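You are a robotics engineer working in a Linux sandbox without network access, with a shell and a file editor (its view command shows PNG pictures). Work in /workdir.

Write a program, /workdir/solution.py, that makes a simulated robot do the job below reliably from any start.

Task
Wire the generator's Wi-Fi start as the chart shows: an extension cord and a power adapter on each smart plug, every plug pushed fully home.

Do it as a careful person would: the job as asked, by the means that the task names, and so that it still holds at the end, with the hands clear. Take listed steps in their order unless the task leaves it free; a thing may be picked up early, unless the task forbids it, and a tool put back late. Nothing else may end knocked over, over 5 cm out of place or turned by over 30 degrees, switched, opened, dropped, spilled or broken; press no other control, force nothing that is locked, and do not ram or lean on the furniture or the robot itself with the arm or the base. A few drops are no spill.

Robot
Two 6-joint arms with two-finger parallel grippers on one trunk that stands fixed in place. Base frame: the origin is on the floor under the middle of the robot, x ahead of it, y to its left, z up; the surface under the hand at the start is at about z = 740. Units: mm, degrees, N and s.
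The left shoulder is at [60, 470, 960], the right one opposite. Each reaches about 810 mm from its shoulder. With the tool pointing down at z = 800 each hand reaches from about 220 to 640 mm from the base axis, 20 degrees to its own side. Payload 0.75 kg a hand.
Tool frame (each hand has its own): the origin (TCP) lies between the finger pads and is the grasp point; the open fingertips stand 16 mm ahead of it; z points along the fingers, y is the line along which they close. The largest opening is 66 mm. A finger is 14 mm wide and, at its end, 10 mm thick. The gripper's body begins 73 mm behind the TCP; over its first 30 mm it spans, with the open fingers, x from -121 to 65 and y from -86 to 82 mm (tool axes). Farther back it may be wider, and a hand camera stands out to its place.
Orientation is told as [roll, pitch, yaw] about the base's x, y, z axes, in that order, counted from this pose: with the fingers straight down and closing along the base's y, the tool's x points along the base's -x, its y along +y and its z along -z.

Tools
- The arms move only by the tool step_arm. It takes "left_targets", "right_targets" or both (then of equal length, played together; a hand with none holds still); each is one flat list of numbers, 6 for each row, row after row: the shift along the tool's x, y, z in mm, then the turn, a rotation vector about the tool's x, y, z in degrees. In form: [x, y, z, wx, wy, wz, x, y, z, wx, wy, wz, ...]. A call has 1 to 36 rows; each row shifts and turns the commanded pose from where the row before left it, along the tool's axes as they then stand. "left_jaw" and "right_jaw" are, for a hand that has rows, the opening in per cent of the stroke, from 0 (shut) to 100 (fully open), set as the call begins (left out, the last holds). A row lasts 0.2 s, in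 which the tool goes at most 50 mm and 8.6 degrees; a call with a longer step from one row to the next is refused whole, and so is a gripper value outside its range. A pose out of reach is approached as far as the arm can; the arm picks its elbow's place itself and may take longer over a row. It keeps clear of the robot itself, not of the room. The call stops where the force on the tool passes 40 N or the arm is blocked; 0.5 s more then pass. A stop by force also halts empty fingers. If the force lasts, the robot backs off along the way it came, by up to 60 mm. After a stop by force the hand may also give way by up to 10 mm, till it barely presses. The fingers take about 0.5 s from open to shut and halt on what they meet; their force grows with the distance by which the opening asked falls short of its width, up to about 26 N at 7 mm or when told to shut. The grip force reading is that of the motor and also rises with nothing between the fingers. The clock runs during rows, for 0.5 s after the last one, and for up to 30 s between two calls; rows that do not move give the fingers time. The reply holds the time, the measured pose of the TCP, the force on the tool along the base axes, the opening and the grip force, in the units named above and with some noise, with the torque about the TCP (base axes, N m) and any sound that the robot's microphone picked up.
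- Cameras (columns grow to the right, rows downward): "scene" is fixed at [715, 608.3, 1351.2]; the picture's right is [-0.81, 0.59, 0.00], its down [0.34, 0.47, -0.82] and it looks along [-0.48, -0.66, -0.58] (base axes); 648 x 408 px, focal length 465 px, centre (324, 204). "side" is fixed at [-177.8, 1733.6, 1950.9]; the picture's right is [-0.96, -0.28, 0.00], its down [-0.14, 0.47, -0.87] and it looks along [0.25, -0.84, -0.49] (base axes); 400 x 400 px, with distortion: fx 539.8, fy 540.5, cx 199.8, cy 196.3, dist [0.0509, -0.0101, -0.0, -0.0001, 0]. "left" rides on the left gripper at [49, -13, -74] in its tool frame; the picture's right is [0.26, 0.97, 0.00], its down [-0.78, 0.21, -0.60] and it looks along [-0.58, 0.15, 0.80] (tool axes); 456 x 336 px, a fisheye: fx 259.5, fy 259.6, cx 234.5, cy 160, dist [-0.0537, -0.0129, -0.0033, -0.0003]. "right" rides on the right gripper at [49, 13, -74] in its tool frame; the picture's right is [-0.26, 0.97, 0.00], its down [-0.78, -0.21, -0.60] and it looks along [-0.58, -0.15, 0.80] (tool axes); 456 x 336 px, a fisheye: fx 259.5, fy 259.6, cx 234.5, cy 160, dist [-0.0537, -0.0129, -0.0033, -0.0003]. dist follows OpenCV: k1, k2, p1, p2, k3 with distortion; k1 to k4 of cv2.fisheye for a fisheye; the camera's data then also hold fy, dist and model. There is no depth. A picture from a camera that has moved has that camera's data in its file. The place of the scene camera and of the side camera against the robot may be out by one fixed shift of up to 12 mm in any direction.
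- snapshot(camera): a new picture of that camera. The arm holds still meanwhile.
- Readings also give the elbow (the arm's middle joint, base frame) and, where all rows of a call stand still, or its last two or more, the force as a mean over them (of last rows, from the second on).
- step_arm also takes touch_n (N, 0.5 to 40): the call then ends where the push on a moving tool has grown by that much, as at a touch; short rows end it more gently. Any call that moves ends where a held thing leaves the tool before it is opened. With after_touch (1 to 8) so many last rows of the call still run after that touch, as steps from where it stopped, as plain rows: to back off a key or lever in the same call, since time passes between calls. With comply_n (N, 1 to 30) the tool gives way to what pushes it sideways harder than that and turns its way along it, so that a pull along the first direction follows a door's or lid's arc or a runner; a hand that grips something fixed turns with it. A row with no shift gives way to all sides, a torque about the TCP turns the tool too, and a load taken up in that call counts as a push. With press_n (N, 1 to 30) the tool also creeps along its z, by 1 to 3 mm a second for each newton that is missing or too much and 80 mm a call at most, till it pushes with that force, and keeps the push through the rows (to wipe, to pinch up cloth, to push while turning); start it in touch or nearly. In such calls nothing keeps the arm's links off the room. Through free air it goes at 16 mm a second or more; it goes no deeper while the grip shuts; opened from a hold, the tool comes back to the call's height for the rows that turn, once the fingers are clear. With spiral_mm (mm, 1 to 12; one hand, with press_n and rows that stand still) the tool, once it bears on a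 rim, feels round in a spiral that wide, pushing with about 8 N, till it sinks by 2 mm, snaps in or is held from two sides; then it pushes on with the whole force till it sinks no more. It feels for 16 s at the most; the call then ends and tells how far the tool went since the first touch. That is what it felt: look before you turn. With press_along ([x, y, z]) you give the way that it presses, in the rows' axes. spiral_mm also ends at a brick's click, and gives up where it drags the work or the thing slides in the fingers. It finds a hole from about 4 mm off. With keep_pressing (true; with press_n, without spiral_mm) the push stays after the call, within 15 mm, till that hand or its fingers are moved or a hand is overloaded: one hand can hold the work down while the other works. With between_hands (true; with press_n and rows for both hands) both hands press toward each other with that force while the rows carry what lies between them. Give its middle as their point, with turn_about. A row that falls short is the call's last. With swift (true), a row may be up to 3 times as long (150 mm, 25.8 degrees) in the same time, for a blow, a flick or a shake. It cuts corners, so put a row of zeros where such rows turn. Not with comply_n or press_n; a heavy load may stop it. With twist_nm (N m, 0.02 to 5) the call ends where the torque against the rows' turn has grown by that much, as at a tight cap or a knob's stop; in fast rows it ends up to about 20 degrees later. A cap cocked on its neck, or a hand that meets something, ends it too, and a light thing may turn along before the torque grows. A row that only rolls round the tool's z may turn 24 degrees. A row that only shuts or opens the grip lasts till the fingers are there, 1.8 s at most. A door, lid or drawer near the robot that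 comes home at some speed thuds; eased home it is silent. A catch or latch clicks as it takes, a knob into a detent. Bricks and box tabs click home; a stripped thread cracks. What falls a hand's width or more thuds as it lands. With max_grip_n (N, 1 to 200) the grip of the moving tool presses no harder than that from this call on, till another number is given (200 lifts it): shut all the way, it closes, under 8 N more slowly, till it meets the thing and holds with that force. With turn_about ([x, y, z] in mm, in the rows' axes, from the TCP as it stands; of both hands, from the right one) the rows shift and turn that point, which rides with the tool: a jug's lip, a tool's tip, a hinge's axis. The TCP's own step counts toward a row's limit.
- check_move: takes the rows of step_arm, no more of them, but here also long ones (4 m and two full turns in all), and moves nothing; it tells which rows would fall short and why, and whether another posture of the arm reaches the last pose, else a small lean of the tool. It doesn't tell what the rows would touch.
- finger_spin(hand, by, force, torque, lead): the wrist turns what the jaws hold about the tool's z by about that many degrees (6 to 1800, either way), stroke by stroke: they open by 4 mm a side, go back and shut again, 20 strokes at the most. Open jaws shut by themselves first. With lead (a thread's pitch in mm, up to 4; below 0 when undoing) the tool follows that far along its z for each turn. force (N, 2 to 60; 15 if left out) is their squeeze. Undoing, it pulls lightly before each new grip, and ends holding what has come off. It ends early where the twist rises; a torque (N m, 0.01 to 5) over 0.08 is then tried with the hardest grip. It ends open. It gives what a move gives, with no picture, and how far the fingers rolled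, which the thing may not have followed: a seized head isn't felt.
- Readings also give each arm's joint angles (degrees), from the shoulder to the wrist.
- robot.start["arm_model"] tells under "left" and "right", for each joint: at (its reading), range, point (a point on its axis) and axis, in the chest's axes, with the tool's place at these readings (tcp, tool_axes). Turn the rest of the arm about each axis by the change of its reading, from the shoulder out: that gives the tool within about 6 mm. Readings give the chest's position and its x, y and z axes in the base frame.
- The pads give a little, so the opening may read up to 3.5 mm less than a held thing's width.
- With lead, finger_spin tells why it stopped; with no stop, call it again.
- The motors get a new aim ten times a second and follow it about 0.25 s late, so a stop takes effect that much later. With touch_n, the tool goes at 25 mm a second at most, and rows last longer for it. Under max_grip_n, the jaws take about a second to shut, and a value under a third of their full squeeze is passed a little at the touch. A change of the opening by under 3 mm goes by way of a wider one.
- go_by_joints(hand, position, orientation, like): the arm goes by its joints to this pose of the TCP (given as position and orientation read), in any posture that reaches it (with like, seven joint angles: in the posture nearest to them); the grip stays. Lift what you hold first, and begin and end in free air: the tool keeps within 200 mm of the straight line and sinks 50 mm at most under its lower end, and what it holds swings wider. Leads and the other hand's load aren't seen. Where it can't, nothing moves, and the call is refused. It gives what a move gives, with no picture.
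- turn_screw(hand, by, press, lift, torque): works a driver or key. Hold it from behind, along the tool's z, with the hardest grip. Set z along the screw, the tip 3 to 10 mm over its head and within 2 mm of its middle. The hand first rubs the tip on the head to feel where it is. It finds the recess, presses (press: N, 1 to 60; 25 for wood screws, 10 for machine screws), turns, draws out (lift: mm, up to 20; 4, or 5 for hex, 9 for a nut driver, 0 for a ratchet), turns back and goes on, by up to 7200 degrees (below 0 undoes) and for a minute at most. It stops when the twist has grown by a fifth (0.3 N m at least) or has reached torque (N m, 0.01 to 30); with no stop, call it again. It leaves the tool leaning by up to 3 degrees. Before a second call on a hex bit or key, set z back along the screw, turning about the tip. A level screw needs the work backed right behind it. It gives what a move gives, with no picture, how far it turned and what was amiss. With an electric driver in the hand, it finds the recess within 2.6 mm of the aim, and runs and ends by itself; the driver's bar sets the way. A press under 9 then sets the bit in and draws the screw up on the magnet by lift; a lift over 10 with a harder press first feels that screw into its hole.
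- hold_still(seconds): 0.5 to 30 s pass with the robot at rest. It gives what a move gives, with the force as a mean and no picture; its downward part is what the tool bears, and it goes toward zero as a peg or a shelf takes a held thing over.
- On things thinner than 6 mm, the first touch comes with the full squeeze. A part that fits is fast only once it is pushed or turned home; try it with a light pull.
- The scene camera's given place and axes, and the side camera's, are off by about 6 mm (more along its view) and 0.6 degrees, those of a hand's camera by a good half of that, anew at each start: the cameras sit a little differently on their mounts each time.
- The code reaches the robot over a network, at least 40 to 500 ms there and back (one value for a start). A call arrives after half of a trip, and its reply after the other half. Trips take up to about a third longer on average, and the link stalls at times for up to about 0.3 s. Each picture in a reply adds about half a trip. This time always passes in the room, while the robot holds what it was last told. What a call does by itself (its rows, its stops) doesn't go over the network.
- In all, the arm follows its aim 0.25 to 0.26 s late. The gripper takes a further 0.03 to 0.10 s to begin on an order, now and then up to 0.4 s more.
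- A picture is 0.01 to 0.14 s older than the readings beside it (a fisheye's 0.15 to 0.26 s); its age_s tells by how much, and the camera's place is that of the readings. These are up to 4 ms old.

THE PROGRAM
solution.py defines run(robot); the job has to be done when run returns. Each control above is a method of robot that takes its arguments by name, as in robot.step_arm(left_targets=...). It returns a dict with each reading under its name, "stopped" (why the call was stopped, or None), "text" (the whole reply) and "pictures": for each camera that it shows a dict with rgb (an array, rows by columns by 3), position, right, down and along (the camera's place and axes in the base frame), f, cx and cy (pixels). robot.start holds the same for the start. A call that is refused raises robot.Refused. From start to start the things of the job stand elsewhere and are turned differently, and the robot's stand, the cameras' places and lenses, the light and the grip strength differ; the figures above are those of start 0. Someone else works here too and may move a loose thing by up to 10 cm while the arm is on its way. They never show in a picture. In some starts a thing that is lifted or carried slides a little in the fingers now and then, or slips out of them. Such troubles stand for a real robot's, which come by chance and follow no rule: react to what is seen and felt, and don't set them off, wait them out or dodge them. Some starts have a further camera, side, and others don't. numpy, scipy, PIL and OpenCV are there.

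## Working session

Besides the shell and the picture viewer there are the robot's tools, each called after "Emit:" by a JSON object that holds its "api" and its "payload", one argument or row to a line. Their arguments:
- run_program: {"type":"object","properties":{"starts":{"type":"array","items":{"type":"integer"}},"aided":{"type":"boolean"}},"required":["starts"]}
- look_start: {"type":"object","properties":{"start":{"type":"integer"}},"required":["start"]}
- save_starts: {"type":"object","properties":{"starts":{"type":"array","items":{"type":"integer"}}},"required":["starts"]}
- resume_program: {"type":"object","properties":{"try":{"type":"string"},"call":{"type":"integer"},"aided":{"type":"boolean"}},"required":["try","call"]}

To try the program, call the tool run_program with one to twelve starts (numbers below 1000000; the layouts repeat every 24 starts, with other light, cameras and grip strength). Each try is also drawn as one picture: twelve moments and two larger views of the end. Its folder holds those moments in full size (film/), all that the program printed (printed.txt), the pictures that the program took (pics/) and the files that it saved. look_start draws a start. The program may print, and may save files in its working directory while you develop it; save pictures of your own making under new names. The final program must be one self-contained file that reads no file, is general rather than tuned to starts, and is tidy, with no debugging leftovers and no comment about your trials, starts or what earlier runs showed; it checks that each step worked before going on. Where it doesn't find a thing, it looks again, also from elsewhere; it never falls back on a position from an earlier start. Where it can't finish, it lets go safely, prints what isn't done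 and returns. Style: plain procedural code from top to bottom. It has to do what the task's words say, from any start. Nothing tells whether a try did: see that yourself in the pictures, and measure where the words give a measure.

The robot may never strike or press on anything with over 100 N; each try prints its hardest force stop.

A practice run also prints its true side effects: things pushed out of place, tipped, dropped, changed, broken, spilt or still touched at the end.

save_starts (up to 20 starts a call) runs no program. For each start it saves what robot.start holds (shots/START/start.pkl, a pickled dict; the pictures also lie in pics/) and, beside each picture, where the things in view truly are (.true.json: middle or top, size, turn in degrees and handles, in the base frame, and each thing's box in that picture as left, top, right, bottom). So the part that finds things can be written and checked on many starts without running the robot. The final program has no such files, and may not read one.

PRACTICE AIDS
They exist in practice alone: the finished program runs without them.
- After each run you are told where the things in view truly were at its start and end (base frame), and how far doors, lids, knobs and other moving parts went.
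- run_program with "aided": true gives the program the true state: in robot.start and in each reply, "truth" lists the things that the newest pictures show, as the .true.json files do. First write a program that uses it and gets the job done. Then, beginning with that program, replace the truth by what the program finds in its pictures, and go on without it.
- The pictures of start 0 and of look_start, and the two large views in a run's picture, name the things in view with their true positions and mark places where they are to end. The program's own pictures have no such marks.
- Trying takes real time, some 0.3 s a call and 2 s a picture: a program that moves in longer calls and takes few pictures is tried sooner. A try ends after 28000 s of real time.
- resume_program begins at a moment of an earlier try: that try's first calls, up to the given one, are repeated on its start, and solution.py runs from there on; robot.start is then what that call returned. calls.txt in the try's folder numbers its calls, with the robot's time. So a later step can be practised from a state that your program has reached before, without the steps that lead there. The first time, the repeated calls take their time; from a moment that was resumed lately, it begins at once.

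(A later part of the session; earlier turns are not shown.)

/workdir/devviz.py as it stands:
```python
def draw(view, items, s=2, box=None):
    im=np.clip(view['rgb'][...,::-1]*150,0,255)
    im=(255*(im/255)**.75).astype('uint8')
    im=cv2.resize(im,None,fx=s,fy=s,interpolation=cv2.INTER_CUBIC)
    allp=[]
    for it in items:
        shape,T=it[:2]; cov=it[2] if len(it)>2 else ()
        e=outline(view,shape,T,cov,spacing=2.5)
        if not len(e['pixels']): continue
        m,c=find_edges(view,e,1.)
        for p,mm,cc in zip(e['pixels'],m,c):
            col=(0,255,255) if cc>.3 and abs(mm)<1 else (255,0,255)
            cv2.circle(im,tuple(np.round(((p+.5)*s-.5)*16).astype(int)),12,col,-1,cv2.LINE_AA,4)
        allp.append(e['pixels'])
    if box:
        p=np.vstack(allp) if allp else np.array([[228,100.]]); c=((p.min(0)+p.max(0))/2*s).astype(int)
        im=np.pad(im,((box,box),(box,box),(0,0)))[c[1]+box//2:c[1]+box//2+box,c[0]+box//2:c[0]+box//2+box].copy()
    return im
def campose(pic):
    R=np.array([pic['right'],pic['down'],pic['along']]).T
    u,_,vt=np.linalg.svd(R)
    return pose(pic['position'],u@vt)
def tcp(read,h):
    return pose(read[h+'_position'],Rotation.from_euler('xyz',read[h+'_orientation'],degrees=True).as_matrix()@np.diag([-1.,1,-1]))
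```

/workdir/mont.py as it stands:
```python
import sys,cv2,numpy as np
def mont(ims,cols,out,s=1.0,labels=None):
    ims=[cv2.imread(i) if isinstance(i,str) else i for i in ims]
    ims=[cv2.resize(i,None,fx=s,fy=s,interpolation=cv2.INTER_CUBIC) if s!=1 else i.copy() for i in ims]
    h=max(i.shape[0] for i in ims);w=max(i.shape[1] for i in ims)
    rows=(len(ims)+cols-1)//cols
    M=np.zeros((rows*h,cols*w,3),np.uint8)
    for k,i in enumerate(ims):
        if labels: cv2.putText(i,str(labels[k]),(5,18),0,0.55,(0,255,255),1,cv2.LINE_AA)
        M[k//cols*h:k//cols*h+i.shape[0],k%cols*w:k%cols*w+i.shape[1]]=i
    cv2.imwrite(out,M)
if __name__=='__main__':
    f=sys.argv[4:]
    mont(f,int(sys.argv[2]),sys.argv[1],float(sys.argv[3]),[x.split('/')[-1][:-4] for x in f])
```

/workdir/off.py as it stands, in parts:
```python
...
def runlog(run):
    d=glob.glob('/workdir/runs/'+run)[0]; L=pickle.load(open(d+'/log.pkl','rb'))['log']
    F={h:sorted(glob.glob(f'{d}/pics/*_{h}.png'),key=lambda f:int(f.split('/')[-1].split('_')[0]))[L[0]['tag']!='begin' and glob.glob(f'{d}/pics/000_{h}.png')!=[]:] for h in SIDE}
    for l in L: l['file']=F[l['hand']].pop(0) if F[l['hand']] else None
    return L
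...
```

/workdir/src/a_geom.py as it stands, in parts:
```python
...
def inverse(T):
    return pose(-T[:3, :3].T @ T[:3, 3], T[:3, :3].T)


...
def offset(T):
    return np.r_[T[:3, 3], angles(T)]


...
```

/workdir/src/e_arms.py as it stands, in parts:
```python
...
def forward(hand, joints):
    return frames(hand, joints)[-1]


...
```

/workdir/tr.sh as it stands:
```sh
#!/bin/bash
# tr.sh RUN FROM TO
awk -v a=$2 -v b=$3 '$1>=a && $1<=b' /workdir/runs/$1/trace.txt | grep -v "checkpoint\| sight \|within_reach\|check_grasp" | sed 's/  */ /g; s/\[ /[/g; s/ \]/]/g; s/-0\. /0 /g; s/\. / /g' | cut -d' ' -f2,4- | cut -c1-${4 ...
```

Emit:
{"api": "run_program", "payload": {
  "starts": [4,5,6,8,12,13]
}}

```text
start 4: the program ran to its end; ended at 1030 s after 529 calls; force stops 0; side effects: none; picture: runs/028_start4/film.png
truly, at the start (base frame, mm): short orange extension cord middle [486.0, 248.0, 745.0]; short orange cord socket middle [427.0, 107.0, 750.0], turned 168.0 degrees; short orange cord plug middle [484.0, 88.0, 750.0], turned 168.0 degrees; short green extension cord middle [372.0, 265.0, 745.0]; short green cord socket middle [295.0, 133.0, 750.0], turned 161.0 degrees; short green cord plug middle [350.0, 106.0, 750.0], turned 161.0 degrees; adapter lead middle [466.0, -328.0, 743.0]; power adapter middle [453.0, -147.0, 755.0], turned -33.0 degrees; barrel plug middle [508.0, -180.0, 746.0], turned -33.0 degrees; adapter lead middle [275.0, -413.0, 737.0]; power adapter middle [313.0, -242.0, 755.0], turned -24.0 degrees; barrel plug middle [373.0, -265.0, 746.0], turned -24.0 degrees; green taped smart plug middle [405.0, -54.0, 755.0], turned -175.0 degrees; red taped smart plug middle [567.0, -45.0, 755.0], turned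 180.0 degrees
truly, at the end (base frame, mm): short orange extension cord middle [523.0, 290.0, 812.0]; short orange cord socket middle [461.0, 120.0, 756.0], turned 167.0 degrees; short orange cord plug middle [598.0, 231.0, 796.0], turned 91.0 degrees; short green extension cord middle [508.0, 250.0, 828.0]; short green cord socket middle [375.0, 126.0, 755.0], turned 141.0 degrees; short green cord plug middle [598.0, 169.0, 797.0], turned 89.0 degrees; adapter lead middle [505.0, -235.0, 763.0]; power adapter middle [443.0, 43.0, 755.0], turned -13.0 degrees; barrel plug middle [600.0, -289.0, 791.0], turned 75.0 degrees; adapter lead middle [415.0, -206.0, 758.0]; power adapter middle [326.0, 64.0, 755.0], turned -39.0 degrees; barrel plug middle [600.0, -351.0, 791.0], turned 60.0 degrees; green taped smart plug middle [348.0, 100.0, 756.0], turned 141.0 degrees; red taped smart plug middle [448.0, 85.0, 756.0], turned 166.0 degrees
Trouble: the arm fell short.
Everything is plugged in.

start 5: the program ran to its end; ended at 1128 s after 571 calls; force stops 0; side effects: none; picture: runs/028_start5/film.png
truly, at the start (base frame, mm): short orange extension cord middle [433.0, 245.0, 745.0]; short orange cord socket middle [423.0, 92.0, 750.0], turned -172.0 degrees; short orange cord plug middle [484.0, 92.0, 750.0], turned -173.0 degrees; short green extension cord middle [293.0, 256.0, 745.0]; short green cord socket middle [302.0, 104.0, 750.0], turned -165.0 degrees; short green cord plug middle [362.0, 112.0, 750.0], turned -165.0 degrees; adapter lead middle [451.0, -361.0, 743.0]; power adapter middle [467.0, -187.0, 755.0], turned -16.0 degrees; barrel plug middle [529.0, -202.0, 746.0], turned -16.0 degrees; adapter lead middle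 [390.0, -423.0, 743.0]; power adapter middle [340.0, -254.0, 755.0], turned 6.0 degrees; barrel plug middle [403.0, -247.0, 746.0], turned 2.0 degrees; green taped smart plug middle [420.0, -17.0, 755.0], turned 172.0 degrees; red taped smart plug middle [564.0, -44.0, 755.0], turned 164.0 degrees
truly, at the end (base frame, mm): short orange extension cord middle [540.0, 295.0, 811.0]; short orange cord socket middle [485.0, 127.0, 756.0], turned 168.0 degrees; short orange cord plug middle [598.0, 231.0, 798.0], turned 90.0 degrees; short green extension cord middle [289.0, 288.0, 746.0]; short green cord socket middle [324.0, 120.0, 755.0], turned -157.0 degrees; short green cord plug middle [430.0, 219.0, 750.0], turned -159.0 degrees; adapter lead middle [504.0, -233.0, 763.0]; power adapter middle [469.0, 50.0, 755.0], turned -12.0 degrees; barrel plug middle [600.0, -289.0, 791.0], turned 75.0 degrees; adapter lead middle [445.0, -231.0, 757.0]; power adapter middle [356.0, 47.0, 756.0], turned 23.0 degrees; barrel plug middle [600.0, -351.0, 791.0], turned 60.0 degrees; green taped smart plug middle [334.0, 84.0, 755.0], turned -156.0 degrees; red taped smart plug middle [472.0, 92.0, 756.0], turned 168.0 degrees
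Trouble: the hand does not settle over the red smart plug.
Trouble: the green plug is not seen in the fingers.
Trouble: the green plug is not seen in the fingers.
Trouble: the green plug does not enter the outlet.
Not plugged in: green plug.

start 6: the program ran to its end; ended at 1002 s after 519 calls; force stops 0; side effects: none; picture: runs/028_start6/film.png
truly, at the start (base frame, mm): short orange extension cord middle [429.0, 220.0, 745.0]; short orange cord socket middle [427.0, 67.0, 750.0], turned -169.0 degrees; short orange cord plug middle [488.0, 71.0, 750.0], turned -169.0 degrees; short green extension cord middle [293.0, 257.0, 745.0]; short green cord socket middle [295.0, 104.0, 750.0], turned -168.0 degrees; short green cord plug middle [355.0, 109.0, 750.0], turned -168.0 degrees; adapter lead middle [461.0, -324.0, 743.0]; power adapter middle [486.0, -150.0, 755.0], turned -19.0 degrees; barrel plug middle [547.0, -168.0, 746.0], turned -19.0 degrees; adapter lead middle [441.0, -419.0, 744.0]; power adapter middle [336.0, -279.0, 755.0], turned 26.0 degrees; barrel plug middle [391.0, -247.0, 746.0], turned 23.0 degrees; green taped smart plug middle [376.0, -52.0, 755.0], turned 179.0 degrees; red taped smart plug middle [504.0, -49.0, 755.0], turned -152.0 degrees
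truly, at the end (base frame, mm): short orange extension cord middle [520.0, 277.0, 804.0]; short orange cord socket middle [473.0, 97.0, 755.0], turned 170.0 degrees; short orange cord plug middle [598.0, 231.0, 797.0], turned 91.0 degrees; short green extension cord middle [530.0, 259.0, 831.0]; short green cord socket middle [417.0, 128.0, 758.0], turned 145.0 degrees; short green cord plug middle [598.0, 170.0, 797.0], turned 91.0 degrees; adapter lead middle [499.0, -252.0, 763.0]; power adapter middle [459.0, 20.0, 756.0], turned -10.0 degrees; barrel plug middle [600.0, -289.0, 791.0], turned 75.0 degrees; adapter lead middle [437.0, -216.0, 756.0]; power adapter middle [372.0, 62.0, 755.0], turned -34.0 degrees; barrel plug middle [600.0, -351.0, 792.0], turned 59.0 degrees; green taped smart plug middle [391.0, 99.0, 756.0], turned 145.0 degrees; red taped smart plug middle [462.0, 62.0, 755.0], turned 170.0 degrees
Trouble: the START adapter is not seen at the green smart plug.
Everything is plugged in.

start 8: the program ran to its end; ended at 1664 s after 716 calls; force stops 0; side effects: none; picture: runs/028_start8/film.png
truly, at the start (base frame, mm): short orange extension cord middle [485.0, 265.0, 745.0]; short orange cord socket middle [483.0, 112.0, 750.0], turned -169.0 degrees; short orange cord plug middle [543.0, 116.0, 750.0], turned -169.0 degrees; short green extension cord middle [271.0, 313.0, 744.0]; short green cord socket middle [330.0, 172.0, 750.0], turned -146.0 degrees; short green cord plug middle [384.0, 199.0, 750.0], turned -146.0 degrees; adapter lead middle [511.0, -272.0, 743.0]; power adapter middle [548.0, -108.0, 755.0], turned -16.0 degrees; barrel plug middle [610.0, -124.0, 746.0], turned -16.0 degrees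; adapter lead middle [329.0, -429.0, 743.0]; power adapter middle [311.0, -255.0, 755.0], turned -5.0 degrees; barrel plug middle [375.0, -257.0, 746.0], turned -5.0 degrees; green taped smart plug middle [482.0, 33.0, 755.0], turned -178.0 degrees; red taped smart plug middle [580.0, -7.0, 755.0], turned 164.0 degrees
truly, at the end (base frame, mm): short orange extension cord middle [537.0, 316.0, 794.0]; short orange cord socket middle [513.0, 128.0, 755.0], turned 179.0 degrees; short orange cord plug middle [598.0, 281.0, 797.0], turned 90.0 degrees; short green extension cord middle [572.0, 302.0, 925.0]; short green cord socket middle [495.0, 328.0, 768.0], turned 99.0 degrees; short green cord plug middle [598.0, 219.0, 796.0], turned 90.0 degrees; adapter lead middle [521.0, -211.0, 761.0]; power adapter middle [511.0, 49.0, 755.0], turned -1.0 degrees; barrel plug middle [600.0, -239.0, 792.0], turned 75.0 degrees; adapter lead middle [477.0, -227.0, 756.0]; power adapter middle [434.0, 39.0, 755.0], turned 3.0 degrees; barrel plug middle [600.0, -301.0, 791.0], turned 151.0 degrees; green taped smart plug middle [322.0, 88.0, 755.0], turned -171.0 degrees; red taped smart plug middle [507.0, 91.0, 755.0], turned 179.0 degrees
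Trouble: stopped in row 15 (right hand): the arm was blocked; the commanded pose is now the measured one.
Trouble: the green smart plug is not where it was.
Trouble: the hand does not settle over the START adapter.
Trouble: the hand does not settle over the green smart plug.
Trouble: the hand does not settle over the green smart plug.
Trouble: the hand does not settle over the green smart plug.
Not plugged in: START adapter, green socket.

start 12: the program ran to its end; ended at 1694 s after 701 calls; force stops 2, the hardest at 40 N; side effects: none; picture: runs/028_start12/film.png
truly, at the start (base frame, mm): short orange extension cord middle [457.0, 276.0, 745.0]; short orange cord socket middle [427.0, 132.0, 750.0], turned 173.0 degrees; short orange cord plug middle [485.0, 117.0, 750.0], turned 173.0 degrees; short green extension cord middle [339.0, 312.0, 745.0]; short green cord socket middle [272.0, 175.0, 750.0], turned 165.0 degrees; short green cord plug middle [328.0, 152.0, 750.0], turned 165.0 degrees; adapter lead middle [454.0, -273.0, 743.0]; power adapter middle [436.0, -115.0, 755.0], turned 16.0 degrees; barrel plug middle [497.0, -95.0, 746.0], turned 16.0 degrees; adapter lead middle [240.0, -427.0, 740.0]; power adapter middle [301.0, -263.0, 755.0], turned -31.0 degrees; barrel plug middle [357.0, -294.0, 746.0], turned -31.0 degrees; green taped smart plug middle [350.0, -23.0, 755.0], turned 174.0 degrees; red taped smart plug middle [500.0, 11.0, 755.0], turned -178.0 degrees
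truly, at the end (base frame, mm): short orange extension cord middle [526.0, 351.0, 928.0]; short orange cord socket middle [512.0, 356.0, 768.0], turned 92.0 degrees; short orange cord plug middle [547.0, 282.0, 797.0], turned 90.0 degrees; short green extension cord middle [548.0, 314.0, 928.0]; short green cord socket middle [493.0, 354.0, 769.0], turned 92.0 degrees; short green cord plug middle [548.0, 219.0, 798.0], turned 90.0 degrees; adapter lead middle [471.0, -271.0, 762.0]; power adapter middle [449.0, -49.0, 755.0], turned 16.0 degrees; barrel plug middle [550.0, -239.0, 791.0], turned 76.0 degrees; adapter lead middle [388.0, -282.0, 756.0]; power adapter middle [257.0, -46.0, 755.0], turned -3.0 degrees; barrel plug middle [550.0, -301.0, 791.0], turned 150.0 degrees; red taped smart plug middle [329.0, -132.0, 755.0], turned 177.0 degrees; green taped smart plug middle [254.0, -2.0, 755.0], turned 177.0 degrees
Trouble: the START adapter is not seen at the green smart plug.
Trouble: the START adapter is not seen at the green smart plug.
Trouble: stopped in row 7 (right hand): the arm was blocked; the commanded pose is now the measured one.
Trouble: stopped in row 7 (right hand): the arm was blocked; the commanded pose is now the measured one.
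Trouble: the hand does not settle over the green smart plug.
Trouble: the green smart plug is out of reach.
Trouble: the green smart plug is out of reach.
Trouble: the green smart plug is out of reach.
Trouble: the red smart plug is not where it was.
Trouble: stopped in row 13 (right hand): the force on the tool passed its limit at 40 N (the readings are from after the stop); the commanded pose is now the measured one.
Trouble: the STOP adapter is not where it was.
Trouble: the hand does not settle over the red smart plug.
Trouble: stopped in row 1 (left hand): the force on the tool passed its limit at 40 N (the readings are from after the stop); the commanded pose is now the measured one.
Trouble: the orange socket is not where it was.
Trouble: the orange plug is not seen in the fingers.
Not plugged in: START adapter, green socket, STOP adapter, orange socket.

start 13: the program ran to its end; ended at 2002 s after 864 calls; force stops 0; side effects: none; picture: runs/028_start13/film.png
truly, at the start (base frame, mm): short orange extension cord middle [504.0, 298.0, 747.0]; short orange cord socket middle [457.0, 157.0, 750.0], turned 168.0 degrees; short orange cord plug middle [515.0, 137.0, 750.0], turned 168.0 degrees; short green extension cord middle [421.0, 265.0, 745.0]; short green cord socket middle [313.0, 157.0, 750.0], turned 146.0 degrees; short green cord plug middle [358.0, 118.0, 750.0], turned 146.0 degrees; adapter lead middle [499.0, -277.0, 743.0]; power adapter middle [495.0, -108.0, 755.0], turned 0.0 degrees; barrel plug middle [559.0, -105.0, 746.0], turned 0.0 degrees; adapter lead middle [327.0, -389.0, 743.0]; power adapter middle [355.0, -216.0, 755.0], turned -20.0 degrees; barrel plug middle [416.0, -236.0, 746.0], turned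 -20.0 degrees; green taped smart plug middle [390.0, -2.0, 755.0], turned 178.0 degrees; red taped smart plug middle [582.0, 5.0, 755.0], turned 155.0 degrees
truly, at the end (base frame, mm): short orange extension cord middle [470.0, 493.0, 748.0]; short orange cord socket middle [465.0, 325.0, 756.0], turned -179.0 degrees; short orange cord plug middle [513.0, 381.0, 750.0], turned 148.0 degrees; short green extension cord middle [565.0, 339.0, 828.0]; short green cord socket middle [401.0, 268.0, 763.0], turned 136.0 degrees; short green cord plug middle [598.0, 220.0, 797.0], turned 90.0 degrees; adapter lead middle [507.0, -70.0, 757.0]; power adapter middle [466.0, 239.0, 755.0], turned 0.0 degrees; barrel plug middle [600.0, -239.0, 791.0], turned 76.0 degrees; adapter lead middle [346.0, 59.0, 751.0]; power adapter middle [345.0, 212.0, 756.0], turned -45.0 degrees; barrel plug middle [353.0, -238.0, 750.0], turned 97.0 degrees; green taped smart plug middle [372.0, 245.0, 760.0], turned 135.0 degrees; red taped smart plug middle [461.0, 288.0, 756.0], turned -179.0 degrees
Trouble: the STOP adapter does not enter the red smart plug.
Trouble: stopped in row 7 (right hand): the arm was blocked; the commanded pose is now the measured one.
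Trouble: stopped in row 6 (right hand): the arm was blocked; the commanded pose is now the measured one.
Trouble: stopped in row 6 (right hand): the arm was blocked; the commanded pose is now the measured one.
Trouble: the red smart plug is nowhere to be seen.
Trouble: the red smart plug is nowhere to be seen.
Trouble: the hand does not settle over the orange socket.
Trouble: the orange plug does not go home in the outlet.
Trouble: the orange plug is not where it was.
Trouble: the hand does not settle over the orange plug.
Trouble: something is in the way at the green plug.
Not plugged in: STOP adapter, orange plug.
```

```bash
cd /workdir; grep "end: real" runs/028*/trace.txt; grep TROUBLE runs/028_start{4,5,6,8}/trace.txt | sed 's/  */ /g; s/runs.028_start//; s/.trace.txt//' | cut -c1-110; grep -h "out of reach, a" runs/028*/trace.txt | cut -c1-250 | sed 's/  */ /g'
```

```text
runs/028_start12/trace.txt: 701  1694  end: real 2279 s, cpu 307 s, mem 246
runs/028_start13/trace.txt: 864  2001  end: real 2839 s, cpu 401 s, mem 246
runs/028_start4/trace.txt: 529  1030  end: real 1798 s, cpu 231 s, mem 245
runs/028_start5/trace.txt: 571  1128  end: real 1814 s, cpu 244 s, mem 245
runs/028_start6/trace.txt: 519  1002  end: real 1806 s, cpu 243 s, mem 248
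runs/028_start8/trace.txt: 716  1664  end: real 2283 s, cpu 342 s, mem 246
4: 219 469 TROUBLE the arm fell short
5: 228 478 TROUBLE the hand does not settle over the red smart plug
5: 467 940 TROUBLE the green plug is not seen in the fingers
5: 484 970 TROUBLE the green plug is not seen in the fingers
5: 561 1102 TROUBLE the green plug does not enter the outlet
6: 157 332 TROUBLE the START adapter is not seen at the green smart plug
8: 172 400 TROUBLE stopped in row 15 (right hand): the arm was blocked; the commanded pose is now the measured
8: 199 476 TROUBLE the green smart plug is not where it was
8: 228 545 TROUBLE the hand does not settle over the START adapter
8: 281 688 TROUBLE the hand does not settle over the green smart plug
8: 350 867 TROUBLE the hand does not settle over the green smart plug
8: 377 928 TROUBLE the hand does not settle over the green smart plug
 219 467 TEXT ["right hand out of reach, approached as far as the arm can: row 5 (row 5: the arm would meet the robot's body; short by 7.0 mm and 0.0 degrees)"]
```

```bash
cd /workdir && ./tr.sh 028_start8 140 230 150 | grep -v "^[0-9]* glance\|^[0-9]* find" | cut -c1-120 | awk 'NR<200' | grep -v "^[0-9]* pair\|^[0-9]* r p" | tail -95
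```

```text
141 tips [-15.6 -5 -5.3] ang [0.4 2.3 -1.]
142 run_up miss [-13 6.6 -2.2 -0.3 -0.9 0.5]
144 tips [-15.9 -5.1 -5.5] ang [0 2.1 -0.8]
145 run_up miss [-13.7 5.9 -2.7 -0.3 -1.1 1.]
147 tips [-16.2 -5.9 -5.7] ang [0.3 2.3 -1.2]
148 run_up miss [-13.8 6 -3.4 -0.7 -0.8 0.9]
150 tips [-16.3 -6.5 -5.9] ang [-0.2 2.3 -1.1]
151 run_up miss [-13.7 8 -4.1 -0.8 -0.8 0.6]
153 tips [-16.6 -8.7 -5.9] ang [-0.3 1.9 -1.1]
154 run_up miss [-12.9 8.6 -4.8 -0.6 -0.4 1.]
156 tips [-15.7 -8.9 -4.6] ang [0.3 1.5 -1.]
157 run_up miss [-12 8.5 -4.7 -1 -0.4 0.8]
159 tips [-15.2 -8.7 -3.2] ang [-0.5 0.7 -1.2]
160 run_up miss [-11.2 8.4 -5.8 -0.8 -0.3 0.7]
162 tips [-14.8 -8.9 -2.] ang [0.1 0.4 -1.1]
163 run_up miss [-9.5 9 -6.2 -1 -0.1 0.8]
165 tips [-14.6 -9 -0.4] ang [-0.2 -0.6 -1.3]
166 run_up miss [-8.6 10.1 -6.9 -1 -0.3 0.9]
168 tips [-14.4 -8.9 1.] ang [-0.4 -0.9 -1.6]
169 run_up miss [-6.8 9.8 -8.5 -0.9 0 0.9]
171 tips [-12.7 -8.7 3.6] ang [-0.3 -0.4 -1.5]
172 TEXT ['stopped in row 15 (right hand): the arm was blocked; the commanded pose is now the measured one']
172 TROUBLE stopped in row 15 (right hand): the arm was blocked; the commanded pose is now the measured one
172 recover
174 lay_down right
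174 put_down right [443 27 755.]/97
176 let_go right
178 park right
180 lay_down left
180 put_down left [405 125 756.]/101
182 let_go left
184 park left
185 join green smart plug 180 START adapter [-37 0 0.]/0
185 park right
189 fetch left green smart plug  0
189 take left green smart plug G((-18.5, 22) f90 s0 t0) False
191 fit m0.77 sh0.79 d [-1.4 -4.7 4.6 -4.5 4.1 -0.9]
192 run_up miss [-31.4 24.6 -2.3 -1.3 -1.2 -3.4]
193 fit m0.64 sh0.79 d [-2.3 -1.6 4 3.1 -0.1 -1.2]
194 run_up miss [-27.3 23.7 -0.1 -1 -1.2 -2.8]
195 fit m0.81 sh0.82 d [-0.8 2 2.4 -1.2 -2.1 -0.]
196 run_up miss [-24.2 21.1 -1.4 -1 -0.7 -3.]
197 fit m0.71 sh0.82 d [-1.8 3.9 1.8 -2.4 -2.8 1.8]
198 run_up miss [-22.8 11 -5.4 0.5 -1 -2.6]
199 fit m0.32 sh0.85 d [-4.8 3.2 3.3 -0.1 0 0.9]
199 TROUBLE the green smart plug is not where it was
199 recover
200 park right
201 let_go left
203 park left
204 join green smart plug 180 START adapter [-37 0 0.]/0
204 park right
207 stand_by left
208 pick right START adapter
210 take right START adapter G((-18, 0) f0 s0 t35) True
212 fit m0.98 sh1.00 d [0.5 -0.4 1.7 0.4 0.6 -0.6]
213 run_up miss [56.2 -44.8 4.7 1.6 2.2 -4.8]
214 fit m0.92 sh0.71 d [-0.2 -0.3 1.2 -1.2 -1 0.4]
215 run_up miss [40.2 -40.9 11.2 2.2 1.3 -4.2]
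216 fit m0.89 sh0.62 d [0.3 0.4 0.8 0.6 -0.3 -0.2]
217 run_up miss [29.8 -38.4 14.3 2.5 0.3 -3.7]
218 fit m0.82 sh0.57 d [0.3 0.2 0.9 -0.3 1.3 0.1]
219 run_up miss [14.4 -15.7 5.5 1 0.5 -1.5]
220 fit m0.98 sh0.83 d [0.2 0.2 1.2 0 0.2 -0.2]
221 run_up miss [13.5 -13.5 4.2 0.7 0.7 -1.3]
222 fit m0.99 sh0.87 d [0.2 0.1 1.2 0.2 0 0.]
223 run_up miss [10.9 -10.9 4.3 0.6 0.4 -1.1]
224 fit m0.98 sh0.90 d [0.1 0.1 1.4 0 -0.2 0.]
225 run_up miss [6.4 -8.9 3.8 0.6 -0.1 -0.9]
226 fit m0.97 sh0.91 d [-0.2 0.1 1.3 0.3 0 -0.]
227 run_up miss [4.8 -6.6 2.7 0.6 0 -0.6]
228 fit m0.98 sh0.94 d [0.1 -0.2 1.5 0.2 -0.3 -0.]
228 TROUBLE the hand does not settle over the START adapter
228 recover
229 let_go right
```

View /workdir/runs/028_start8/film.png

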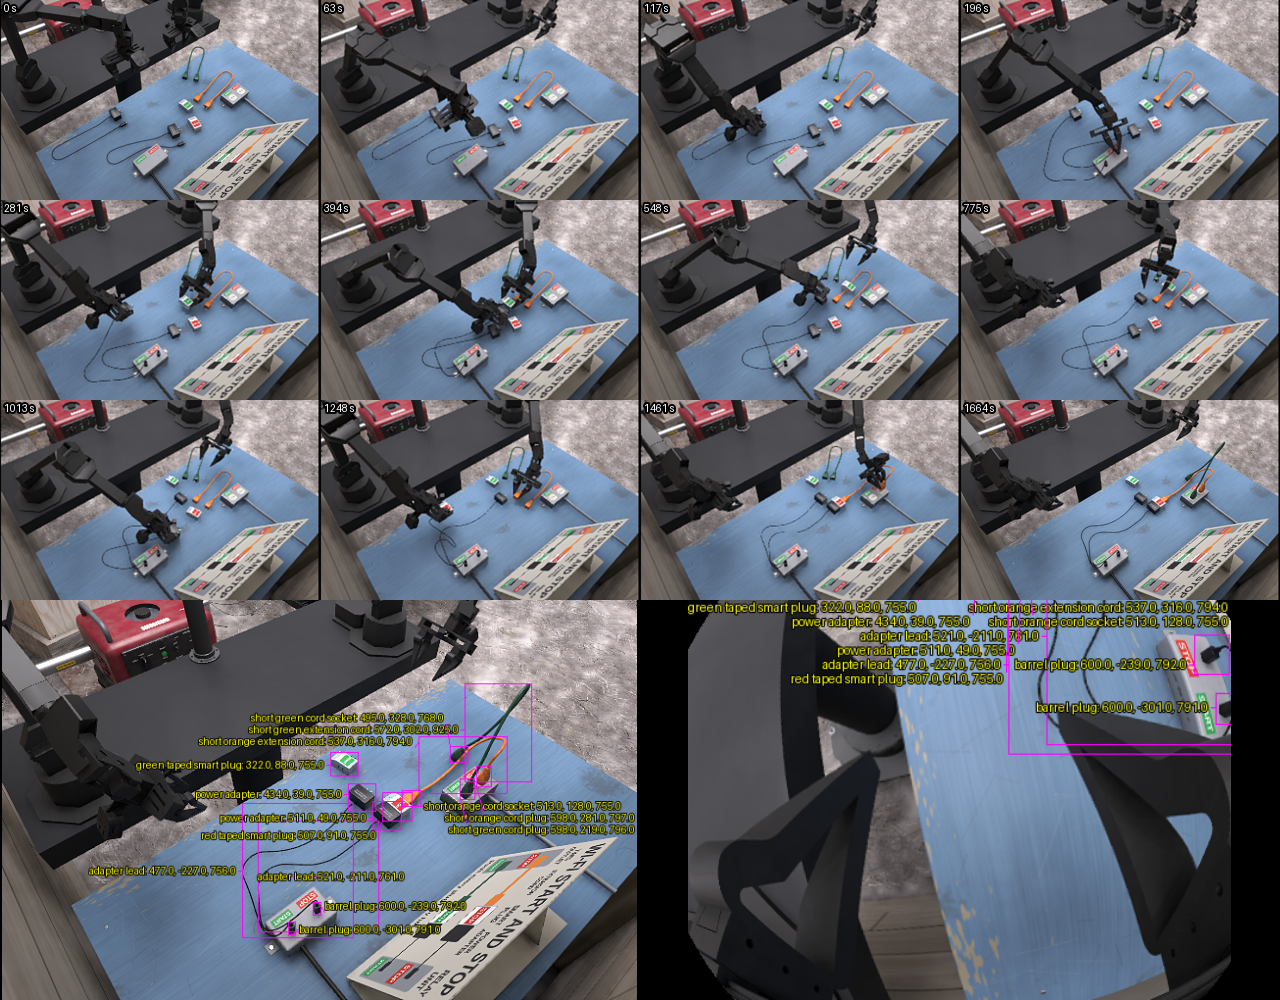

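```bash
cd /workdir && ./tr.sh 028_start8 100 141 150 | grep -v "^[0-9]* glance\|^[0-9]* find\|fit m" | cut -c1-130 | tail -32; python3 show.py 028_start8 '[125,126,127,128,129,130,131,132,140,141]' 1 | tail -1; echo; ./tr.sh 028_start12 90 260 150 | grep "TROUBLE\|meet \|pads\|tips\|join\|opening" | cut -c1-110 | head -50
```

```text
111 tips [-21.4 -2.4 -10.7] ang [-0.8 0.3 0.4]
111 enter right green smart plug [-37 0 0.]/0 [-18 -2 -18.]/180
112 run_up miss [-8.7 1.3 -0.2 -0.1 -1 0.4]
114 pair [0.97, 0.53, 0.94, 0.03] dX [-2.4 -0.4 -0.8 -0.2 -0.5 -0.1] slip [-0.1 0 -0.1 0 0.6 0.] [0 0 -0.1 0 0.2 -0.]
114 tips [-10.4 0.6 -3.9] ang [0.5 1.6 -0.4]
115 run_up miss [-4.5 3.3 -2.1 -0.3 -0.1 0.2]
117 pair [0.94, 0.52, 0.93, 0.09] dX [0.5 -2.1 0 0.8 -0.2 0.3] slip [0 0 0 0 0.1 -0.] [0 0 0.1 0 -0.1 0.]
117 tips [-10.7 1.4 0.4] ang [-0.8 0.5 -0.9]
118 run_up miss [-2.9 4.7 -3.4 -0.3 -0.1 0.1]
120 pair [0.9, 0.55, 0.93, 0.22] dX [0.6 -1.9 -2 1.7 -1.2 0.8] slip [0 0 0 0 -0.1 0.] [0 0 -0.1 0.1 0.1 -0.1]
120 tips [-11.1 1.6 5.4] ang [-1.9 1.6 -1.3]
121 run_up miss [-4 3.2 -3.1 -0.2 -0.1 0.2]
123 pair [0.88, 0.59, 0.94, 0.48] dX [4.4 0.3 -5.9 -2.2 -0.5 -0.8] slip [-0.1 0 -0.1 0 0.5 0.] [-0.1 0 -0.1 0 0.3 0.]
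123 tips [-15.5 -0.6 8.2] ang [2 0.9 -0.1]
124 run_up miss [-7.2 8.3 -5.3 -0.7 -0.2 0.6]
126 pair [0.94, 0.58, 0.94, 0.58] dX [0.5 -1 2.2 -0.2 -0.2 -0.3] slip [0 0 0.1 -0.1 -0.1 0.] [0.1 0 0.2 -0.1 -0.4 0.]
126 tips [-15.7 -5.5 0.3] ang [-0.1 0.8 -0.8]
127 run_up miss [-9.9 7.9 -3.7 -0.6 -0.8 0.5]
129 pair [0.92, 0.59, 0.94, 0.57] dX [-0.1 -0.1 0.5 0.1 -0.3 0.1] slip [0 0 0 0.1 -0.2 -0.] [0 0 -0.1 0 0.1 -0.]
129 tips [-15.5 -5.4 -1.4] ang [-0.4 1.2 -1.1]
130 run_up miss [-11.2 7.1 -3.2 -0.4 -0.7 0.1]
132 pair [0.91, 0.61, 0.94, 0.58] dX [0 0.1 0.9 -0.2 -0.7 0.] slip [0 0 0 -0.1 -0.1 -0.] [0 0 0.1 -0.1 -0.2 0.]
132 tips [-15.5 -5.1 -2.8] ang [-0.2 1.4 -0.7]
133 run_up miss [-11.8 6.5 -3.1 -0.2 -1 0.5]
135 pair [0.92, 0.61, 0.94, 0.54] dX [-0.2 -0.5 1.3 0.1 -0.8 -0.] slip [0 0 0 0 0 0.] [0 0 -0.1 0.1 0 -0.]
135 tips [-15.5 -5 -3.9] ang [0 1.9 -0.7]
136 run_up miss [-12.7 6.3 -1.9 -0.3 -0.8 0.4]
138 pair [0.9, 0.63, 0.94, 0.55] dX [0.4 -0.2 1 0 -1 -0.] slip [0 0 0 0 -0.2 0.] [0.1 0 0 -0.1 -0.3 0.]
138 tips [-15.7 -4.9 -5.] ang [-0.1 1.8 -0.8]
139 run_up miss [-13.3 5.9 -1.6 -0.2 -0.8 0.8]
141 pair [0.89, 0.62, 0.95, 0.54] dX [0.1 -0.1 0.4 -0.1 -1.4 0.1] slip [0 0 0 0 0 -0.] [0.2 0 0 -0.1 -0.9 0.1]
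141 tips [-15.6 -5 -5.3] ang [0.4 2.3 -1.]

91 join green smart plug 180 START adapter [-37 0 0.]/0
104 opening 55.4
105 pads [-15.5 0.1 -2.] lean 39
117 opening 61.5
118 pads [-21.8 5 -3.4] lean -35
118 meet [354 -61 793.]/-102 [342 -141 794.]/78
122 pads [-15.9 0.1 -2.1] lean 39
123 pads [-21.8 5 -3.4] lean -35
126 tips [-20.1 -1.8 -13.3] ang [0.3 -1.2 -0.4]
129 tips [-7 1.7 -6.3] ang [0.2 0.5 -0.2]
132 tips [-7.1 2.2 -0.4] ang [0.1 0.6 -0.4]
135 tips [-7.1 1.7 -0.9] ang [0.2 0.6 -0.2]
138 tips [-6.9 0.9 -1.2] ang [0 1 -0.4]
141 tips [-6.7 0.5 -2.1] ang [-0.2 1.3 -0.4]
144 tips [-6.4 0 -1.8] ang [-0.1 1.3 -0.4]
147 tips [-6.1 -0.5 -1.7] ang [0 1.6 -0.3]
150 tips [-5.9 -0.8 -2.] ang [-0.1 1.4 -0.3]
153 tips [-4.8 -1 -1.5] ang [0.4 3.8 -0.1]
156 tips [-4 -2.1 0.5] ang [0.2 3 -0.4]
159 tips [-3.6 -4.4 1.1] ang [-0.2 2.1 -0.9]
162 tips [-3.4 -4.7 0.3] ang [0.6 1.9 -0.8]
165 tips [-2.8 -4.7 -0.4] ang [-0.3 2.7 -1.1]
168 tips [-2.1 -4.7 -1.7] ang [-1.3 2.8 -0.3]
171 tips [12.5 -13.9 5.9] ang [-1.4 -0.2 -0.1]
174 TROUBLE the START adapter is not seen at the green smart plug
187 join green smart plug 180 START adapter [-37 0 0.]/0
203 opening 55.5
204 pads [-15.8 0.1 -1.7] lean 39
214 opening 61.5
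215 pads [-18.3 5 -4.1] lean -32
215 meet [340 -22 793.]/-89 [344 -106 795.]/90
219 pads [-15.8 0.1 -1.7] lean 39
220 pads [-18.4 5 -4.] lean -32
223 tips [-19.9 0.3 -9.6] ang [-0.1 -0.7 0.4]
226 tips [-12.2 4.2 3.] ang [0.2 4.1 -0.3]
229 tips [-14.9 0.9 5.5] ang [0.2 2.9 -1.1]
232 tips [-16 0.2 -0.3] ang [-0.3 1.6 -0.5]
235 TROUBLE the START adapter is not seen at the green smart plug
238 TROUBLE stopped in row 7 (right hand): the arm was blocked; the commanded pose is now the measured one
240 TROUBLE stopped in row 7 (right hand): the arm was blocked; the commanded pose is now the measured one
252 join green smart plug 180 START adapter [-37 0 0.]/0
```

View /workdir/v/a.png

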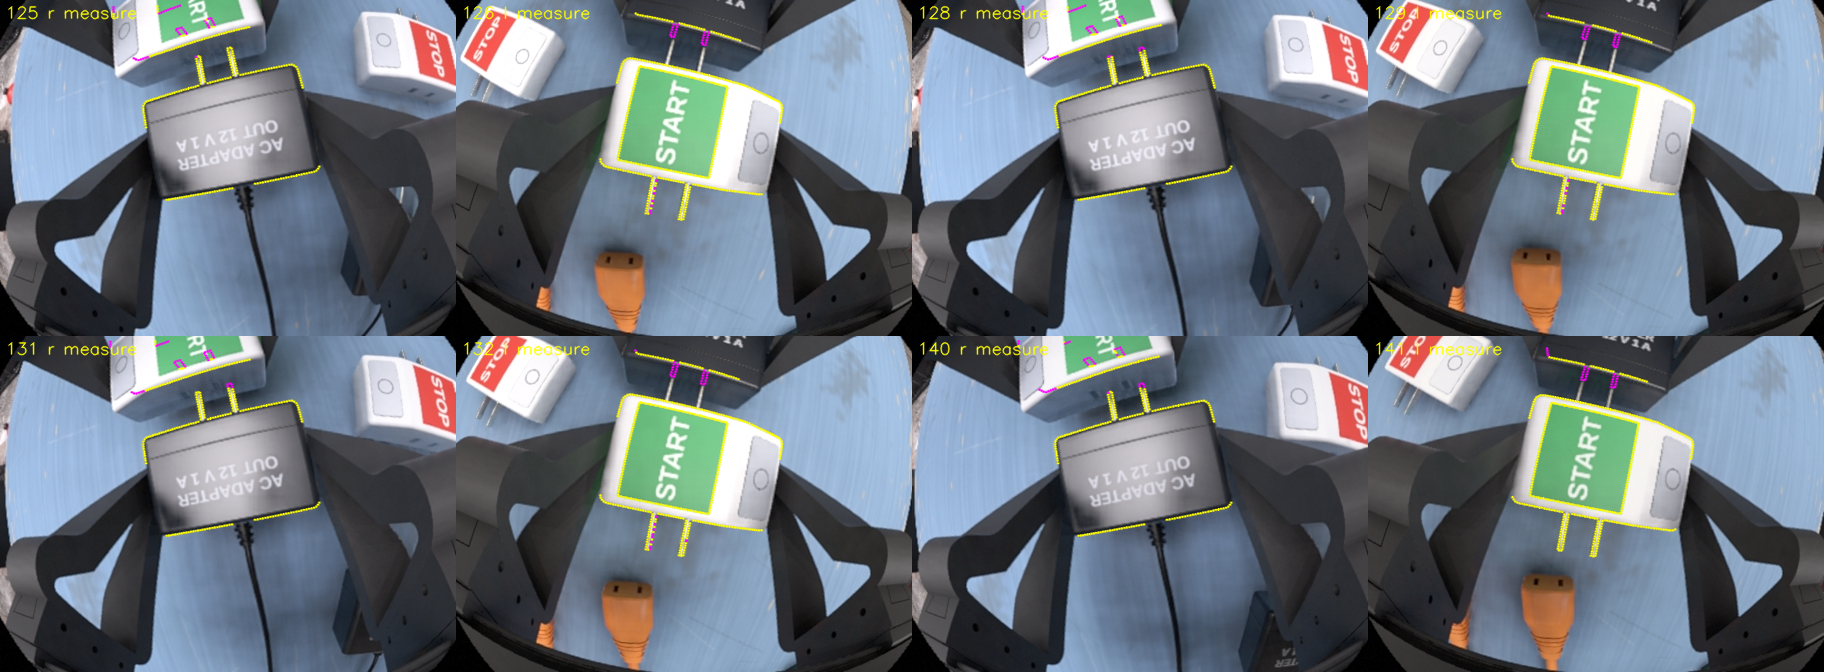

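```bash
cd /workdir && cat > s17.py <<'E'
exec(open('off.py').read())
np.set_printoptions(precision=1,suppress=True,linewidth=200,sign=' ')
S=[]
for d in sorted(glob.glob('runs/02[78]*')):
    run=d[5:]; L=runlog(run); tr=open(d+'/trace.txt').read().split('\n')
    ev=[(int(t.split()[0]),t.split()[2],t) for t in tr if len(t.split())>2 and t.split()[2] in('insert','push_home','TROUBLE')]
    for (c,k,t),(c2,k2,_) in zip(ev,ev[1:]+[(9999,'end','')]):
        if k!='insert' or 'relay' in t or 'outlet' in t: continue
        M=[(a,b) for a,b in zip(L,L[1:]) if c<a['call']<=c2 and a['tag']=='measure' and a['hand']=='right' and 'pair' in a]
        if not M: continue
        def kin(a,b):
            P=a['pair'][2]; A=a['arms']
            tr_,tl=[forward(x['hand'],x['joints']+A[x['hand']]['bias']) for x in (a,b)]
            k=inverse(tr_@A['right']['mount']@P[1])@tl@A['left']['mount']@P[2]
            return offset(inverse(k)@P[0])
        print(run[1:3],run[9:],c,M[0][0]['arms']['right']['holds'][:11],k2[:4],'first',kin(*M[0])[:3],'last',kin(*M[-1]))
        S.append((run,M[0][0]['call'],k2=='push_home',kin(*M[-1])))
pickle.dump(S,open('/tmp/joins.pkl','wb'))
E
python3 s17.py | sed 's/  */ /g'
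```

```text
27 0 197 green smart push first [ 1. 0.4 0.2] last [ 2.2 -0. 0.3 -0.3 1.2 -0.6]
27 0 271 START adapt push first [-1.5 -0.9 1.6] last [-1.1 -1.1 2. 0.1 -1.6 -0.3]
27 0 336 red smart p push first [ 1.2 0.7 0.9] last [ 1.4 0.5 0.3 -0.1 1.3 -0.3]
27 2 119 green smart push first [-1. 0. -0.9] last [-0.5 0.4 -1.6 0.1 1.1 0. ]
27 2 178 START adapt push first [ 0.5 0.1 -0.7] last [ 0.5 -0.1 -0.1 -0.3 -0.6 0.1]
27 2 343 STOP adapte push first [ 0.6 0.3 0. ] last [ 0. 0. 0.2 -0.1 -1. 0.3]
27 3 253 green smart push first [-1.6 -0.4 0.2] last [-2. -0.1 -0.5 0.2 1. -0.2]
27 3 319 START adapt push first [ 1.5 -0.2 0.9] last [ 2.1 0. 0.3 0.2 -0.2 -0.1]
27 3 429 STOP adapte push first [ 1.2 0.5 0.9] last [ 1. 0.2 -0.4 0.4 0.1 -0.1]
27 3 678 red smart p push first [-1.7 -0. 0.3] last [-1.8 0.3 -0.1 0.3 0.5 -0.2]
28 12 121 START adapt TROU first [ 8.6 1.8 8.9] last [ -3.9 3.9 30.1 1.6 -25.9 1.6]
28 12 218 START adapt TROU first [ 10.5 0.9 8.1] last [15.9 1.6 1.6 -0.9 -4.1 0.3]
28 12 369 STOP adapte TROU first [ 9.7 2.3 5.3] last [11.6 0.6 5.9 -0.1 -8.5 -0.1]
28 13 129 START adapt push first [-1.2 -0.5 -1.2] last [-1.1 -1.1 -0.7 -0.4 -0.5 -0.3]
28 13 187 green smart push first [ 0.9 0.7 -2.6] last [ 1.2 0.4 -2.5 0.4 -0.5 -0.2]
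28 13 266 STOP adapte TROU first [10.8 -0.7 7.8] last [11.1 -0.6 0.1 0.4 -3.5 -0.2]
28 13 607 red smart p push first [ 0. 0.2 -2.5] last [ 0. 0.5 -3.1 0.6 1.2 -0.2]
28 4 110 START adapt push first [ 1.3 -0.5 -0.3] last [ 1.6 -0.3 -0.3 0.6 -0.7 -0.1]
28 4 180 green smart push first [-3.8 1.3 -2.4] last [-3.9 1.4 -2.6 0.7 0.5 -0.2]
28 4 274 STOP adapte push first [ 1.1 -0.9 -0.3] last [ 0.8 -1.1 0.8 -0. -1.2 -0.3]
28 4 384 red smart p push first [-2.3 0.6 -0.8] last [-1.7 0.4 -1.1 0.7 0.3 -0.2]
28 5 108 START adapt push first [ 2. 0.9 -0.6] last [ 2.5 1.2 -1.4 0.6 -1. 0.4]
28 5 167 green smart push first [-5.1 0.2 -1.7] last [-5.4 0.4 -1.9 0.5 1.2 0.2]
28 5 286 STOP adapte push first [ 1.5 0.5 -0.8] last [ 1.9 0.8 -1.1 -0.1 -0.8 0.2]
28 5 359 red smart p push first [-2.9 0.7 -0.6] last [-3. 0.7 -1.7 0.6 0.9 0.2]
28 6 113 START adapt TROU first [10.8 -1.2 4.5] last [ 3.4 -0.1 -17.1 -2.4 20.1 1.3]
28 6 203 START adapt push first [-2.8 -1.4 -1.1] last [-2.7 -1.5 -0.9 -0.3 -0.6 -0.2]
28 6 275 green smart push first [ 2. 2.1 -2.7] last [ 2.1 2. -3.1 0.1 0.8 -0.2]
28 6 345 STOP adapte push first [-1.8 -0.7 0.1] last [-2.1 -0.7 0.6 -0.3 -1.1 -0.2]
28 6 423 red smart p push first [ 2.2 1.2 -1.1] last [ 2.2 1.2 -1.4 0.1 0.6 -0.3]
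28 8 106 START adapt TROU first [ 10.5 2.6 7.4] last [14.6 0.3 4.8 -0.3 -9.1 -0.4]
28 8 432 STOP adapte push first [-2.1 -2.1 0.4] last [-1.5 -2. 1. -0.4 -0.9 -0.4]
28 8 531 red smart p push first [ 2. 2.1 1.5] last [ 2. 2.3 0.8 0.4 0.9 -0.1]
```

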